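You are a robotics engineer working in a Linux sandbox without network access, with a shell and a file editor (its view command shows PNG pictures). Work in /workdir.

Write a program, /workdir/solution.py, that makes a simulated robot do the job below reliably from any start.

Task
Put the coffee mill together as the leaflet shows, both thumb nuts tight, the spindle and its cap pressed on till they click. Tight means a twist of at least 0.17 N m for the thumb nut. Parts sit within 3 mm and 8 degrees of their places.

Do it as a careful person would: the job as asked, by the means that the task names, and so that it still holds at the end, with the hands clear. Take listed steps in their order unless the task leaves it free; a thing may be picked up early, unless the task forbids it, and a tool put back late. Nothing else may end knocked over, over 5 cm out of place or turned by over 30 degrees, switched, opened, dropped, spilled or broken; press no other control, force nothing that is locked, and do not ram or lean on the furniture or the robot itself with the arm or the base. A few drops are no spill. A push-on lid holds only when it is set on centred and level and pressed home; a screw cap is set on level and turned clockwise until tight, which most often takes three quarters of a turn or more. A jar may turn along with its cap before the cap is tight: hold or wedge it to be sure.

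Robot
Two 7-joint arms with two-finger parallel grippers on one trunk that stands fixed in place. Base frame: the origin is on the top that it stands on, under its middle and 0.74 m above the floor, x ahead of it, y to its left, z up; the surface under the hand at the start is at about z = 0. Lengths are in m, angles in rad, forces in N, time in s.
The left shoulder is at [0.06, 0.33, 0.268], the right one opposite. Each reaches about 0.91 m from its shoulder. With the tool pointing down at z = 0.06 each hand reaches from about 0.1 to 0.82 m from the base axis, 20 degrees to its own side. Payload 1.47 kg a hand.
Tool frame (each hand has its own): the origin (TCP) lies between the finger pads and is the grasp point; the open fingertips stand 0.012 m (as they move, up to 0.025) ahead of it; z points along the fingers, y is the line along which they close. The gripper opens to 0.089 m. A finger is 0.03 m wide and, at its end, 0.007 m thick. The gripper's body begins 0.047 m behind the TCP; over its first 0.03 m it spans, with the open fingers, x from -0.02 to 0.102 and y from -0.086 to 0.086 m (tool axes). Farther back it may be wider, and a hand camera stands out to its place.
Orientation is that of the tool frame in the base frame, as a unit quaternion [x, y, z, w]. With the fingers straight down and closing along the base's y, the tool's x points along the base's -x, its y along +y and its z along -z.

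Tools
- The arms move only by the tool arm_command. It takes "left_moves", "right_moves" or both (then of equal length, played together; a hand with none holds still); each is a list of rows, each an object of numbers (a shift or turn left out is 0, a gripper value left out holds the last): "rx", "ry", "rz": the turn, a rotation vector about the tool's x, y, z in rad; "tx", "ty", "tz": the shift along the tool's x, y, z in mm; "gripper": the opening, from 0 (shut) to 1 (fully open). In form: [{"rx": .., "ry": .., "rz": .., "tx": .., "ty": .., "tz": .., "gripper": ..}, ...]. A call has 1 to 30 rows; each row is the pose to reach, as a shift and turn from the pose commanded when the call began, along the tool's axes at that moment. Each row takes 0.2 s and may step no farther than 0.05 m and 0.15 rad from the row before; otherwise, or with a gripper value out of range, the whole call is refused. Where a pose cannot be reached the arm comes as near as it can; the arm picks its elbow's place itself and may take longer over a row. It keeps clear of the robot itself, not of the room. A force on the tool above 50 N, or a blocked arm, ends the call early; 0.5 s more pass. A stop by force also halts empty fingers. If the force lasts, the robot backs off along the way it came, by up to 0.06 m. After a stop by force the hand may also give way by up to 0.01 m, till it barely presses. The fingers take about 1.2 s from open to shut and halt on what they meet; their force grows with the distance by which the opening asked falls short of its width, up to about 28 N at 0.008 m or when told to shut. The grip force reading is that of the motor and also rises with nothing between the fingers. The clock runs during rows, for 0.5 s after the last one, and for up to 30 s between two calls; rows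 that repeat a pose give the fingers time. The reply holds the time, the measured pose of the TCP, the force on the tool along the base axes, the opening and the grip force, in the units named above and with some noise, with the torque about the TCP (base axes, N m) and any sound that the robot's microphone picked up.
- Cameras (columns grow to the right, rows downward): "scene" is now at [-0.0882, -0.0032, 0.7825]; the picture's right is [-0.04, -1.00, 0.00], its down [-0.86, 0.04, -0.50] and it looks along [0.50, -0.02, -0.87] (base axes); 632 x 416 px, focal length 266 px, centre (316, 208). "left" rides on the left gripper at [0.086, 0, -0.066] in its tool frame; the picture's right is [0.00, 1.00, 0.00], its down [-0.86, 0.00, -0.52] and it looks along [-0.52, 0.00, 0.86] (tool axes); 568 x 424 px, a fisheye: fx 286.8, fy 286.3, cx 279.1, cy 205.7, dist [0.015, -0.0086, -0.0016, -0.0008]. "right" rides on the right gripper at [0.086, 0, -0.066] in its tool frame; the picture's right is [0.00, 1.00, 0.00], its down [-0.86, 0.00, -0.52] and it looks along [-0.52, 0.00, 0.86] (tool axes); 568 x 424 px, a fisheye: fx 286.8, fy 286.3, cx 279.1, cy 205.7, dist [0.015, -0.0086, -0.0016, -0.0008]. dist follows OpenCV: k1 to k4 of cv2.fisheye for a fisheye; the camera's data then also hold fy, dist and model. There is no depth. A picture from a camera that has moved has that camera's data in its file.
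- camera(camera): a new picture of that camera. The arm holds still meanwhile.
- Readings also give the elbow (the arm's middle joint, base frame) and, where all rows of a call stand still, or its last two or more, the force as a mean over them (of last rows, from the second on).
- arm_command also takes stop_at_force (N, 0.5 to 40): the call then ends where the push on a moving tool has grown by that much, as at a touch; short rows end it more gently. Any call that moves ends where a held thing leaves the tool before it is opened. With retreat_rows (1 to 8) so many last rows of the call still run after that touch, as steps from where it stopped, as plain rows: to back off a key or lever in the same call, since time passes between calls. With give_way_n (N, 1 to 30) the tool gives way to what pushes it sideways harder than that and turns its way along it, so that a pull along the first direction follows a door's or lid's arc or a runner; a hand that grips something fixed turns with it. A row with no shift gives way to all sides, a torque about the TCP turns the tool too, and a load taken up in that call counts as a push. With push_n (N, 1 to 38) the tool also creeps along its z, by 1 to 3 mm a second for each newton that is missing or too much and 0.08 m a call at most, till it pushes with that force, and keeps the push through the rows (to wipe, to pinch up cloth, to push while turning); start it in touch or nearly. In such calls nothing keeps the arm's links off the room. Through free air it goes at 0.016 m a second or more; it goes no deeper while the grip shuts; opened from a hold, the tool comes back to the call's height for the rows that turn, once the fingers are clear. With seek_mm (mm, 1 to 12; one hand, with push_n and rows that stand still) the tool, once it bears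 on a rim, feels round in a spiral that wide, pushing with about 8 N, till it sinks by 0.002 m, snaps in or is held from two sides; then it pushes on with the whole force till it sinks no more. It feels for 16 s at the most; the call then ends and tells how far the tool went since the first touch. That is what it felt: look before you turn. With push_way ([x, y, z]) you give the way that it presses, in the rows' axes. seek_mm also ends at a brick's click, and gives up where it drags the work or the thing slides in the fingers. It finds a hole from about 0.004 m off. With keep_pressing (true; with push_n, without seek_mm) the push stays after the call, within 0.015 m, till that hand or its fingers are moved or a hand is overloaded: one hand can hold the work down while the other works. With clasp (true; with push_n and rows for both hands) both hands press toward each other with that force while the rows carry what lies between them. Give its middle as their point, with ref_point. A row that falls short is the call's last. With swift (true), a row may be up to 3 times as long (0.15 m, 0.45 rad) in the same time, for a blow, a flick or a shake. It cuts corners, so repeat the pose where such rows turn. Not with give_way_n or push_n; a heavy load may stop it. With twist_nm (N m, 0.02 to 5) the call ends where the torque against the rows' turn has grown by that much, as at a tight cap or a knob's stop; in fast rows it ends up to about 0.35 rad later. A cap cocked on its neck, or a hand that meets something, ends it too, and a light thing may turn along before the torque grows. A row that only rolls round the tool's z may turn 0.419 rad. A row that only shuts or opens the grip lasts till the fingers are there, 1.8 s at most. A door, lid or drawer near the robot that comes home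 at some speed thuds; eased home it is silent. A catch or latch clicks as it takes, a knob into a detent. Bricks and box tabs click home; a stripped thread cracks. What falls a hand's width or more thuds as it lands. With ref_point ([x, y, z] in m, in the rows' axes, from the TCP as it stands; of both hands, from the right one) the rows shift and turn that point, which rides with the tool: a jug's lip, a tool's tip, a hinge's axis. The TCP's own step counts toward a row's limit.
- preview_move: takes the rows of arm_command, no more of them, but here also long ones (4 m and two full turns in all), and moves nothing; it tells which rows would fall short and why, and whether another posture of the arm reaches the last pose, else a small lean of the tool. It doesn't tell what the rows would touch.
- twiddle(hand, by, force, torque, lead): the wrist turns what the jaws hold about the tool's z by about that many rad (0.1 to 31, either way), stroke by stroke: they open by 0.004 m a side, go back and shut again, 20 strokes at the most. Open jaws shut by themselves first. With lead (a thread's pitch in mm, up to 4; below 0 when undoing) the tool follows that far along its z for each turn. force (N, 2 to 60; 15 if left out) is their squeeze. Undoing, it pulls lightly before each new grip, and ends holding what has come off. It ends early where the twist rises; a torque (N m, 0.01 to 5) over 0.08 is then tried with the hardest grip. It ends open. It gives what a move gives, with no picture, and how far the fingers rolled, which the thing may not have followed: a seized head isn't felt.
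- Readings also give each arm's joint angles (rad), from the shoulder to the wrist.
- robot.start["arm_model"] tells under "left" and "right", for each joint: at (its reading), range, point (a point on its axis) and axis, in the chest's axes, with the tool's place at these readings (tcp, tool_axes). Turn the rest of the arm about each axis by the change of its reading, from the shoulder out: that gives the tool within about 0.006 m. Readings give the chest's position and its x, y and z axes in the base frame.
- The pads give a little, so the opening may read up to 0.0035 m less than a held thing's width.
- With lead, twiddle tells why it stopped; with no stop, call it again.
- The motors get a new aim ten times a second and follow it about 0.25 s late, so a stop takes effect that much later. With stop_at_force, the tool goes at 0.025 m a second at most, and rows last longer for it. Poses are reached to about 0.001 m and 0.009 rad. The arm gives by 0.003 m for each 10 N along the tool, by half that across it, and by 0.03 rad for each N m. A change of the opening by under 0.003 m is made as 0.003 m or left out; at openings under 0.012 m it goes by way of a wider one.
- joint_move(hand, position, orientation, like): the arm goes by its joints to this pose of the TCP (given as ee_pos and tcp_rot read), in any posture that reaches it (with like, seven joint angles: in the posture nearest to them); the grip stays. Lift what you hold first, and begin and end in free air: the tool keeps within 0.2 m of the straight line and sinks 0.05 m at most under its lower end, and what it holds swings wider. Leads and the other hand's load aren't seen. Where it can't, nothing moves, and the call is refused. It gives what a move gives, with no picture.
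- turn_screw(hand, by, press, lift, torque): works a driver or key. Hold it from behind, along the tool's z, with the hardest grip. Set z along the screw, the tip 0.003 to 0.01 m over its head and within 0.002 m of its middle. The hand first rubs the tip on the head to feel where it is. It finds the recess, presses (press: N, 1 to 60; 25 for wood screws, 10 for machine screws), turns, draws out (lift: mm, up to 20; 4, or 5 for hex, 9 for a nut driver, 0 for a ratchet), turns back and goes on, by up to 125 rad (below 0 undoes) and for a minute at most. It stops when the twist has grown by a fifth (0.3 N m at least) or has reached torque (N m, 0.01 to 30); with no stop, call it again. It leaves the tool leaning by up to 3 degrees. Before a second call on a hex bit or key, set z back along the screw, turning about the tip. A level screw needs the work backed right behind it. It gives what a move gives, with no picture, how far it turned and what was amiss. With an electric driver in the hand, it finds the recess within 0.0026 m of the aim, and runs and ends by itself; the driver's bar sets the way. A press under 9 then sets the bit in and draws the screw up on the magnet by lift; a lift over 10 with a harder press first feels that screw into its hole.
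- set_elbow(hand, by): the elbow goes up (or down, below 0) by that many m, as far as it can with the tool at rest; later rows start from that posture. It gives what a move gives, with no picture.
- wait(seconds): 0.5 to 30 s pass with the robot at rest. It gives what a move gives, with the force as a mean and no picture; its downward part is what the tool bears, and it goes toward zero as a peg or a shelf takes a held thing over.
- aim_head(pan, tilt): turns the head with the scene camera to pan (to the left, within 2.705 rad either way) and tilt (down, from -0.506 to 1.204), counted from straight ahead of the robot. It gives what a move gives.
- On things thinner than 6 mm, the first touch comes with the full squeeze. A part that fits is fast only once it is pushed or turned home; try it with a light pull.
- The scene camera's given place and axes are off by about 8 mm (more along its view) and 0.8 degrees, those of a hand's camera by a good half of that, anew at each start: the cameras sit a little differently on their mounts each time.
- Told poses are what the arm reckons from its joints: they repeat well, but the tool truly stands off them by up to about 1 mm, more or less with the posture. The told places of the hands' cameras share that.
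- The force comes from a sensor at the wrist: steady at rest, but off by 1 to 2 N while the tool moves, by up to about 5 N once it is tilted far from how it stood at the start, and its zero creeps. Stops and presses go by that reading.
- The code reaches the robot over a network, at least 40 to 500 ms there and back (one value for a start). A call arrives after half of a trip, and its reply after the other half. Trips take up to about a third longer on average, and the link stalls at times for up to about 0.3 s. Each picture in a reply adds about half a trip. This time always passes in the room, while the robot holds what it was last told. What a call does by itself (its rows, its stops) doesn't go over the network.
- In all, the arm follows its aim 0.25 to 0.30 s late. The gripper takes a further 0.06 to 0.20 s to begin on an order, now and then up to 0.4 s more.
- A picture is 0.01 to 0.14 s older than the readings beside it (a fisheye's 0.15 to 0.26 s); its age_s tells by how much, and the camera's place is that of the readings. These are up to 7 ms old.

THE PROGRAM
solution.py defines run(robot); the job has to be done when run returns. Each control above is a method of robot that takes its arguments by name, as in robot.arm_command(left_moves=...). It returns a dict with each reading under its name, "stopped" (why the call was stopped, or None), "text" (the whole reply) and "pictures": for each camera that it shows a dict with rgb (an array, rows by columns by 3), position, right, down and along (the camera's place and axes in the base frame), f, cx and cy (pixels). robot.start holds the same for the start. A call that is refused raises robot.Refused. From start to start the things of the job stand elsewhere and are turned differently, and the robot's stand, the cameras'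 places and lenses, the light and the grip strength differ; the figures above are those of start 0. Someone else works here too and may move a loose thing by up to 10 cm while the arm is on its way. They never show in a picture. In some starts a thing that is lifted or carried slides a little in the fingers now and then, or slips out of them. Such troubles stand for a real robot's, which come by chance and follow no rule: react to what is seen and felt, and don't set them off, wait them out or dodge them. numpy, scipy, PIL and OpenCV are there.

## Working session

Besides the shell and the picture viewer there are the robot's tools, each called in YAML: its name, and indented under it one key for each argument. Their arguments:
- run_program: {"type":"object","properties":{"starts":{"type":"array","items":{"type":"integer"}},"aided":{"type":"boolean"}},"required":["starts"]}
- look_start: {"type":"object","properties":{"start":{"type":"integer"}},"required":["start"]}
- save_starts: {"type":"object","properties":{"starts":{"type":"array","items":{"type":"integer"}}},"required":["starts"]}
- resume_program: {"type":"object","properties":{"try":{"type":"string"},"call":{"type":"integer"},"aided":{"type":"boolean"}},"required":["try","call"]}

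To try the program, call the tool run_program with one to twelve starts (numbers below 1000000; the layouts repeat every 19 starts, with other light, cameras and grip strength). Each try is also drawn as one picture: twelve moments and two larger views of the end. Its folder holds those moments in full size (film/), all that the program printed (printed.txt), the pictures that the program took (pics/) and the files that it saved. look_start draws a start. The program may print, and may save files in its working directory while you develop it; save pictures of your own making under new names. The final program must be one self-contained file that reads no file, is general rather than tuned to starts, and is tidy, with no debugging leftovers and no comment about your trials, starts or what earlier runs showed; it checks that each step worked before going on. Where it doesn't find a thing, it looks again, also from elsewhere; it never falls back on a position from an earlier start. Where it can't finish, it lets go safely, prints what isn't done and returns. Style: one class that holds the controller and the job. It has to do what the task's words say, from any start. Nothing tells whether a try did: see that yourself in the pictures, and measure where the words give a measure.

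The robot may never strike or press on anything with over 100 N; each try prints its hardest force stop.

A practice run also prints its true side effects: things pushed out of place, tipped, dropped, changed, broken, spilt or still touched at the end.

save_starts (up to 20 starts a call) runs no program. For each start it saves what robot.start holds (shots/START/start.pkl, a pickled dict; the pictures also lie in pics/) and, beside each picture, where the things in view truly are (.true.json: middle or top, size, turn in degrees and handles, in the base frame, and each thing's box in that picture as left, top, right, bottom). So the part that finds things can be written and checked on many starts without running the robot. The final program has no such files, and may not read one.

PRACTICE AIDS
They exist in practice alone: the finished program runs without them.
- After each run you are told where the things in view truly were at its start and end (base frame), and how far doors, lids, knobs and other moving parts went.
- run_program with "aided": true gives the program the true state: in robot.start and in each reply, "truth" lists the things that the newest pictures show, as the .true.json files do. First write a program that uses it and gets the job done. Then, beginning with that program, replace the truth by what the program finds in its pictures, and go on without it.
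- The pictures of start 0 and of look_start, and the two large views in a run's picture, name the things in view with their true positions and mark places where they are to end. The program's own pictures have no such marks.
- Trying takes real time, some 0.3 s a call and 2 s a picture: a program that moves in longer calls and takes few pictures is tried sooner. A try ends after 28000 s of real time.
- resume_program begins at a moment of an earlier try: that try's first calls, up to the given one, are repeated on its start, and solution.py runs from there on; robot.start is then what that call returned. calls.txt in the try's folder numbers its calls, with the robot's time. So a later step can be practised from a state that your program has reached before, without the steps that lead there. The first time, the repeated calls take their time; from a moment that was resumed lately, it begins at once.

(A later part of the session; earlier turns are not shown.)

```bash
cd /workdir && cat src/h_find.py src/i_parts.py src/j_search.py
```

```text
    # ------------------------------------------------------------ the room and the case

    def overview(self):
        """A picture of the whole table from the head, with both hands out of the way."""
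        for hand in HANDS:
            self.park(hand, 300)
        self.call("aim_head", pan=0.0, tilt=1.08)
        self.call("wait", seconds=0.5)
        view = make_view(self.call("camera", camera="scene")["pictures"]["scene"], "scene")
        view.camera = view.told
        return view

    def find_room(self, view):
        """Finds the table and the leaflet roughly, in the head's picture."""
        found = []
        for kind, ahead, turns_by in (("table", 300, (-2, 0, 2)), ("leaflet", 480, range(-9, 10, 3))):
            poses = [pose((ahead, 0, 0), turn(EZ * a * DEG)) for a in turns_by]
            rough = best_match([view], SHAPES[kind], poses, grid((160, 260), 7), 1.5)
            found.append(fit([view], SHAPES[kind], rough, sliding(10, 0.05), (4, 2)).pose)
        self.place_room(*found)

    def refine_room(self, views):
        found = []
        for kind, T in (("table", self.table), ("leaflet", self.leaflet)):
            seen = sorted(views, key=lambda v: -len(traces(v, SHAPES[kind], T).points) / length(
                apply(T, SHAPES[kind].hull) - v.camera[:3, 3]).min())[:8]
            poses = [T @ spin(EZ * a * DEG) for a in (-1.5, 0, 1.5)]
            rough = best_match(seen, SHAPES[kind], poses, grid(36, 3), 1.5)
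            found.append(fit(seen, SHAPES[kind], rough, sliding(4, 0.02), (4, 2)).pose)
            print("  room", kind, step_between(T, found[-1])[[0, 1, 5]] * [1, 1, 57], found[-1][:2, 3])
        self.place_room(*found)

    def place_room(self, table, leaflet):
        """Sets up the walls, which stand along the table's far and left edges, and the leaflet."""
        self.table, self.leaflet = table, leaflet
        self.room = FLOOR + [moved(slab, pose(table[:3, 3])) for slab in SURROUNDINGS]
        sheet = block((-3, 60), (-214, 214), (-30, 306), "paper")
        prop = block((60, 195), (-214, 214), (0, 110), "paper")
        self.fixtures[:1] = [moved(body([*placed([sheet], spin(EY * 29.3 * DEG)), prop], 12), leaflet)]

    def spot_case(self, view):
        """The case's rough pose, from the green patch whose edges suit it best."""
        shifts = grid((330, 480), 5) + [350, 0, 0]
        colour = np.log(sample(view.rgb, project(view, (shifts + 45 * EZ).reshape(193, -1, 3))) + 14)
        green = (colour[..., 1] - np.maximum(colour[..., 0], colour[..., 2] - 0.03) > 0.02).astype(np.float32)
        green = cv2.blur(green, (23, 23)).ravel()
        green[apply(inverse(self.leaflet), shifts)[:, 0] > -40] *= 0.5
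        at = shifts[np.argmax(green)]
        poses = [pose(at, turn(EZ * a * DEG)) for a in range(0, 180, 5)]
        return best_match([view], SHAPES["case"], poses, grid(30, 3), 0)

    def case_in(self, view, near, reach):
        """The case's pose in one hand's view, near a pose or its quarter turn."""
        poses = [near @ spin(EZ * (a + b) * DEG) for a in (0, 90) for b in range(-9, 10, 3)]
        rough = best_match([view], SHAPES["case"], poses, grid(reach, 3), 1.5)
        return fit([view], SHAPES["case"], rough, [6, 6, 6, 0.02, 0.02, 0.05], (4, 3, 2))

    def calibrate(self, hand, views):
        """Finds how the hand's camera truly sits, from views of the case from several sides."""
        corners = SHAPES["case"].points[::25]
        seen = [(view, self.case_in(view, self.case, 24)) for view in views]
        marks = []
        for view, found in seen:
            T = found.pose if found.pose[:3, 0] @ self.case[:3, 0] > 0 else found.pose @ spin(EZ * np.pi)
            marks.append(project(view, apply(T, corners)))

        def unpack(x):
            return nudged(self.case, np.r_[x[:2], 0, 0, 0, x[2]]), nudged(np.eye(4), x[3:])

        def misses(x):
            T, error = unpack(x)
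            pixels = [project(recamera(view, error), apply(T, corners)) for view in views]
            return np.r_[np.ravel(np.array(pixels) - marks) / 3, x[3:] / LENS_SLACK]

        T, error = unpack(optimize.least_squares(misses, np.zeros(9), loss="soft_l1").x)
        found = fit([recamera(view, error) for view in views], SHAPES["case"], T, sliding(3, 0.02), (3, 2, 2),
                    lens=LENS_SLACK)
        self.mount[hand] = self.mount[hand] @ error @ found.error @ ROUNDING
        self.case = found.pose
        for view in views:
            view.camera = view.tool @ self.mount[hand]
        return found.support

    def study_case(self, hand):
        """Looks at the case from five sides and sets the hand's camera right by it."""
        middle = self.case[:3, 3] + 60 * EZ
        views = self.look_at(hand, middle, 260, heading_of(middle - shoulder(hand)), 20 * DEG)
        if not views:
            raise Trouble("no place to look at the case from")
        self.case = upright(self.case_in(views[0], self.case, 30).pose)
        for side, slant, distance, aside in ((90, 55, 220, 0), (10, 25, 190, 60), (-90, 55, 220, 0),
                                             (190, 35, 280, -110)):
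            side = heading_of(self.case[:3, 0]) + side * DEG
            target = middle + aside * level_way(side + np.pi / 2) - 0.4 * abs(aside) * level_way(side)
            views += self.look_at(hand, target, distance, side, slant * DEG)
        if self.calibrate(hand, views) < 0.25:
            raise Trouble("the case was not seen well")
        return views

    def find_opening(self, views):
        """Turns the case's frame so that its -y is the side where the wall is darker in the middle."""
        def wall(xs):
            return np.array(list(itertools.product(xs, [-52], (16, 22, 28, 34))))

        patches = wall((-20, -10, 0, 10, 20)), wall((-45, -37, 37, 45))
        shades = []
        for T in (self.case, self.case @ spin(EZ * np.pi)):
            total, weight = -0.2, 1.0
            for view in views:
                middle, flanks = (apply(T, p) for p in patches)
                eye, points = view.camera[:3, 3], np.r_[middle, flanks]
                seen = in_picture(view, project(view, points)) & ~hidden(self.screens(view), points, eye)
                if seen.mean() > 0.7 and length(eye - T[:3, 3]) < 450:
                    tone = tints(sample(view.rgb, project(view, points)[None]))[0, :, 0]
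                    inner = np.arange(len(points)) < len(middle)
                    share = 6 * (unit(eye - middle.mean(0)) @ -T[:3, 1]) ** 2
                    total += share * (np.median(tone[seen & inner]) - np.median(tone[seen & ~inner]))
                    weight += share
            edges = sum(agreement(v, SHAPES["case"], T, np.zeros((1, 3)))[0] for v in views)
            print("  opening", round(total / weight, 2), round(weight, 1), round(edges, 2))
            shades.append(total / weight - 2 * edges)
        if shades[1] < shades[0]:
            self.case = self.case @ spin(EZ * np.pi)
    # ------------------------------------------------------------ finding boards and parts

    def learn_wood(self, views):
        """Takes each camera's picture of the table's wood as the measure for its colours."""
        spots = apply(self.table, grid((300, 450), 25))
        for hand in HANDS:
            pixels = [(view, project(view, spots)) for view in views if view.hand == hand]
            seen = np.concatenate([tints(sample(v.rgb, p[None]))[0, in_picture(v, p, 40)] for v, p in pixels])
            self.wood[hand] = np.median(seen[(seen[:, 1] > 0.03) & (seen[:, 2] < -0.06)], 0)
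        for view in views:
            view.wood = self.wood[view.hand]

    def screens(self, view):
        """The solids that may hide a loose part from a view."""
        return view.blinds + [s for o in (*FRAME, *self.fixtures[:1], *self.mill()) for s in o.solids]

    def table_cells(self):
        return apply(self.table, grid((388, 592), 4) + 14 * EZ).reshape(-1, 195, 3)

    def table_map(self, views, stuff):
        """For each cell of the table, the odds that this stuff lies there."""
        cells = self.table_cells()
        total, weights = 0, 0.01
        for view in views:
            if "cells" not in view.fields:
                eye, pixels, coarse = view.camera[:3, 3], project(view, cells), cells[::3, ::3]
                free = ~hidden(self.screens(view), coarse.reshape(-1, 3), eye).reshape(coarse.shape[:2])
                free = cv2.erode(cv2.resize(free.astype(np.float32), cells.shape[1::-1]), None) > 0.99
                sharpness = (300 * eye[2] / length(cells - eye) ** 2) ** 4
                weight = np.minimum(sharpness, 3) * free * in_picture(view, pixels, 8)
                view.fields["cells"] = np.float32(pixels), np.float32(weight)
            pixels, weight = view.fields["cells"]
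            total, weights = total + weight * likeness(view, stuff, pixels), weights + weight
        return total / weights

    def views_of(self, point, views, count):
        """The views that show a point best, from different sides."""
        views = [v for v in views if in_picture(v, project(v, point), 25)]
        around = point + [[0, 0, 0], [9, 9, 0], [-9, 9, 0], [0, -12, 0]]
        views = [v for v in views if not hidden(self.screens(v), around, v.camera[:3, 3]).any()]
        chosen = []
        while views and len(chosen) < count:
            def cost(view):
                way = view.camera[:3, 3] - point
                alike = sum(max(0, 0.5 - angle_between(way, v.camera[:3, 3] - point)) for v in chosen)
                return length(way) * (1 + alike + max(0, angle_between(way, EZ) - 0.7))
            costs = [cost(view) for view in views]
            if chosen and min(costs) > 620:
                break
            chosen.append(views.pop(int(np.argmin(costs))))
        return chosen

    def find_boards(self, views):
        """Finds the two blue boards, and the parts that are still on their stands."""
        cells = self.table_cells()
        labels, count = ndimage.label(ndimage.binary_opening(self.table_map(views, "blue") > 0.5, iterations=2))
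        sizes = ndimage.sum_labels(labels > 0, labels, range(1, count + 1))
        patches = [cells[labels == k + 1, :2] for k in np.argsort(sizes)[::-1][:2] if sizes[k] > 1200]
        if len(patches) == 1 and len(patches[0]) > 4500:
            halves = patches[0][:, 1] > np.median(patches[0][:, 1])
            patches = [patches[0][halves], patches[0][~halves]]
        for patch in patches:
            (x, y), _, angle = cv2.minAreaRect(patch.astype(np.float32))
            seen = self.views_of(np.array([x, y, 8]), views, 4)
            poses = [pose((x, y, 0), turn(EZ * (angle + a + b) * DEG)) for a in (0, 90) for b in (-4, -2, 0, 2, 4)]
            T = best_match(seen, SHAPES["board"], poses, grid(15, 3), 1.5)
            T = fit(seen, SHAPES["board"], T, sliding(4, 0.03), (4, 2)).pose
            options = []
            for kind, half in itertools.product(STANDS, (0, np.pi)):
                board = T @ spin(EZ * half)
                parts = [self.settle(k, board @ pose(at), views, on_stand=True) for k, at in STANDS[kind].items()]
                score = sum(agreement(v, SHAPES[kind], board, np.zeros((1, 3)))[0] / len(seen) for v in seen)
                options.append((score + 0.3 * max(p.score for p in parts), kind, board, parts))
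            _, kind, board, parts = max(options, key=lambda option: option[0])
            self.boards.append(board)
            self.fixtures.append(moved(part_body(kind), board))
            self.stands += [(k, board @ pose(at)) for k, at in STANDS[kind].items()]
            self.loose += [part for part in parts if part.score > 0.5]

    def on_stands(self, kinds, views):
        """Parts of these kinds as they would be if they were on their stands."""
        return [self.settle(kind, T, views, on_stand=True) for kind, T in self.stands if kind in kinds]

    def rested(self, kind, T):
        """A pose that is all but resting on flat ground, made to rest on it."""
        thing, axis = SHAPES[kind], T[:3, 2]
        if np.ptp(self.ground(apply(T, thing.hull))):
            return T
        if abs(axis[2]) < 0.08 and kind != "grip":
            T = pose(apply(T, thing.middle), swing(axis, axis * [1, 1, 0]) @ T[:3, :3]) @ pose(-thing.middle)
        hull = apply(T, thing.hull)
        gap = hull[:, 2].min() - self.ground(hull[0])
        return shifted(T, -gap * EZ) if abs(gap) < 4.5 else T

    def settle(self, kind, T, views, on_stand=False):
        """A part as the views show it near a pose; one that is all but level is taken as level."""
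        thing = SHAPES[kind]
        views = self.views_of(apply(T, thing.middle), views, 4)
        if not views:
            return Record(kind=kind, pose=T, score=0.0, views=[], level=False, sure=False)
        about = 1e-4 if thing.round else 0.15
        level, doubt = on_stand, 0.2 * (len(views) == 1) - 0.15 * on_stand
        if not on_stand:
            T = fit(views, thing, T, [4, 4, 3, 0.25, 0.25, about], (4, 3, 2)).pose
            T = T @ end_over_end(kind) if kind in SAME_BOTH_ENDS and T[2, 2] < 0 else T
            hull, tilt = apply(T, thing.hull), angle_between(T[:3, 2], EZ)
            under = self.ground(hull)
            play = 0.05 if np.ptp(under) else 0.085 if kind == "crank" else 0.3
            level = tilt < play and abs(hull[:, 2].min() - under.max()) < 4.5
            if level:
                T = pose(apply(T, thing.middle), upright(T)[:3, :3]) @ pose(-thing.middle)
                T[2, 3] = under.max()
            else:
                steady = np.ptp(under) > 0 or kind == "crank" or tilt > 2.9 or abs(tilt - np.pi / 2) < 0.35
                doubt += (0.04 if steady else 0.15) + 0.05 * max(0, abs((hull[:, 2] - under).min()) - 1.2)
                if thing.round:
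                    T = pose(T[:3, 3], turn(EZ * heading_of(T[:3, 2])) @ turn(EY * tilt))
        if level:
            T = fit(views, thing, T, sliding(2.5, about / 3), (3, 2)).pose
        score = float(rating(views, kind, T)[0] - doubt)
        score -= 0.2 * sum(k == kind and length(at - apply(T, thing.middle)) < 25 for k, at in self.doubts)
        return Record(kind=kind, pose=T if level else self.rested(kind, T), score=score, level=level,
                      views=[] if level else views, sure=on_stand or (level and score > 0.72 and len(views) > 1))

    def match(self, kind, at, views, tilts):
        """The part of this kind, resting on the ground near a point, that suits the views best."""
        thing = SHAPES[kind]
        seen = self.views_of(at, views, 2 + thing.round)
        if not seen:
            return self.settle(kind, pose(at), [])
        found, size = [], length(thing.hull - thing.middle).max()
        for axes in attitudes(kind, tilts):
            T = pose(at, axes) @ pose(-thing.middle)
            shifts, hull = grid(6 + 0.6 * size, 1.8 + size / 40), apply(T, thing.hull[::len(thing.hull) // 40 + 1])
            rests = (self.ground(hull + shifts[:, None]) - hull[:, 2]).max(1)
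            shifts[:, 2] = rests if thing.round else (rests + self.ground(at + shifts) - hull[:, 2].min()) / 2
            scores = rating(seen, kind, T, shifts, 0.6 + size / 70)
            found.append((scores.max(), shifted(T, shifts[np.argmax(scores)])))
        chosen = []
        for _, T in sorted(found, key=lambda item: -item[0]):
            if len(chosen) < 3 and all(length(step_between(T, other)[3:]) > 0.3 for other in chosen):
                chosen.append(T)
        return max((self.settle(kind, T, views) for T in chosen), key=lambda part: part.score)

    def candidates(self, kind, views, count):
        """Points where the table shows a patch of a part's stuff and size that nothing known explains."""
        thing, cells = SHAPES[kind], self.table_cells()
        stuff = thing.solids[0].stuff
        odds = self.table_map(views, stuff)
        if kind == "ring":
            odds = np.maximum(odds, self.table_map(views, "dark"))
        x, y, _ = np.moveaxis(apply(inverse(self.leaflet), cells), -1, 0)
        odds[(np.abs(y) < 222) & (np.abs(x - 20) < 30)] = 0
        for known in self.loose:
            hull = apply(known.pose, SHAPES[known.kind].hull)
            if known.kind != "spindle" or not known.level:
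                marks = apply(inverse(self.table), hull)[:, :2] / 4 + np.array(odds.shape[::-1]) // 2
                cv2.fillConvexPoly(odds, cv2.convexHull(marks.round().astype(np.int32)), 0)
        size = max(thing.solids[0].half[1], 7) / 4
        odds[:5] = odds[-5:] = odds[:, -5:] = 0
        response = cv2.GaussianBlur(odds, (0, 0), 0.6 * size) - cv2.GaussianBlur(odds, (0, 0), 1.8 * size)
        if thing.round and kind != "spindle":
            xx, xy, yy = (ndimage.gaussian_filter(odds, 0.8 * size, order) for order in ((0, 2), (1, 1), (2, 0)))
            response -= 0.5 * size ** 2 * np.hypot(xx - yy, 2 * xy)
        for _ in range(count):
            best = np.unravel_index(np.argmax(response), response.shape)
            if response[best] > 0.04:
                yield cells[best]
            response[length(cells - cells[best]) < 6 * size + 12] = 0

    def missing(self):
        kinds = [step.kind for name, step in STEPS.items() if name not in self.built]
        for part in (*self.loose, *filter(None, self.held.values())):
            if part.kind in kinds:
                kinds.remove(part.kind)
        return kinds

    def admit(self, parts, least):
        """Takes the best of the parts found as known, if they are missed and stand in no other's place."""
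        for part in sorted(parts, key=lambda p: -p.score):
            inside = apply(part.pose, np.concatenate(list(innards(part.kind).values())))
            taken = any(length(middle_of(p) - middle_of(part)) < 16
                        or np.mean(depth_in_any(placed(SHAPES[p.kind].solids, p.pose), inside) > 0) > 0.2
                        for p in self.loose)
            if part.score > least and part.kind in self.missing() and not taken:
                self.loose.append(part)

    def find_parts(self, views):
        """Looks for the missing parts in the views: first standing as they should, then any way round."""
        found = []
        for kind in sorted(set(self.missing()), key=lambda k: SHAPES[k].round):
            found += [self.match(kind, at, views, (0,)) for at in self.candidates(kind, views, 3 + (kind == "nut"))]
        self.admit(found, 0.78)
        found += self.on_stands(self.missing(), views)
        for kind in sorted(set(self.missing())):
            for at in self.candidates(kind, views, 4):
                found += [self.match(kind, at, views, tilts) for tilts in ((0,), odd_tilts(kind))]
        self.admit(found, 0.5)
        print("  known", [(p.kind, round(p.score, 2), round(angle_between(p.pose[:3, 2], EZ) / DEG)) for p in self.loose if not p.sure], "missing", self.missing())
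    # ------------------------------------------------------------ searching

    def scan(self, hand, places):
        """Views from above of places on the hand's side of the table."""
        return [view for x, y, heading, slant in places for view in self.look_at(
            hand, (x, y * SIDE[hand], 0), 320, heading * DEG * SIDE[hand], slant * DEG)]

    def survey(self):
        """Finds the room, the case, the boards and the parts."""
        self.case, self.fixtures, self.boards, self.stands, self.loose = None, [], [], [], []
        for hand in HANDS:
            self.draw_in(hand)
        view = self.overview()
        self.find_room(view)
        self.case = self.spot_case(view)
        views = []
        for hand in HANDS:
            views += self.study_case(hand) + self.scan(hand, MAIN_PLACES)
        self.refine_room(views)
        self.find_opening(views)
        self.learn_wood(views)
        self.find_boards(views)
        self.find_parts(views)
        self.unseen = []

    def look_round(self, point, distance, slant, count, subject=()):
        """Views of a point from different sides, by the hand that is nearer to it."""
        views = []
        for hand in sorted(HANDS, key=lambda h: length(shoulder(h) - point) + 400 * bool(self.held[h])):
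            while len(views) < count:
                heading = heading_of(point - shoulder(hand)) + (-0.9, 0.9, 2.5)[len(views) % 3]
                more = self.look_at(hand, point, distance, heading, slant * DEG, views, subject)
                if not more:
                    break
                views += more
        return views

    def lose(self, part):
        self.loose = [p for p in self.loose if p is not part]
        self.last_seen[part.kind] = middle_of(part)

    def doubt(self, part):
        """Makes it less likely that what was taken for a part is taken for it again."""
        self.doubts.append((part.kind, middle_of(part)))
        part.sure = False

    def fetch(self, name):
        """The loose part for a step; one that is missing is sought where it last was, then everywhere."""
        kind, views = STEPS[name].kind, []
        for places in (None, MAIN_PLACES, FAR_PLACES):
            if any(p.kind == kind for p in self.loose):
                break
            if places:
                views += [view for hand in HANDS for view in self.scan(hand, places)]
            elif kind in self.last_seen:
                views += self.look_round(self.last_seen[kind] * [1, 1, 0], 300, 22, 2)
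            if views:
                known = len(self.loose)
                self.find_parts(views)
                for part in self.loose[known:]:
                    part.sure = False
        parts = [p for p in self.loose if p.kind == kind]
        if not parts:
            self.doubts.clear()
            raise Trouble("the " + kind + " was not found")
        return min(parts, key=lambda p: (not p.level, length(middle_of(p) - self.case[:3, 3])))

    def inspect(self, part):
        """Looks at a part from near by, to learn for sure what it is and how it lies."""
        at = middle_of(part)
        views = self.look_round(at, 150 + 1.5 * length(SHAPES[part.kind].hull).max(), 35, 3, [part])
        self.lose(part)
        found = [self.settle(part.kind, part.pose, views), *self.on_stands([part.kind], views)]
        stuff = SHAPES[part.kind].solids[0].stuff
        alike = {kind for kind in self.missing() if SHAPES[kind].round and SHAPES[kind].solids[0].stuff == stuff}
        for kind in sorted(alike | {part.kind}):
            found += [self.match(kind, at, views, tilts) for tilts in ((0,), odd_tilts(kind))]
        print("  inspected", [(p.kind, round(p.score, 2), round(angle_between(p.pose[:3, 2], EZ) / DEG)) for p in found])
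        best = max(found, key=lambda p: p.score + 0.1 * (p.kind == part.kind))
        best.sure = True
        self.admit([best], 0.45)
        if best.score <= 0.45:
            self.doubt(part)
```

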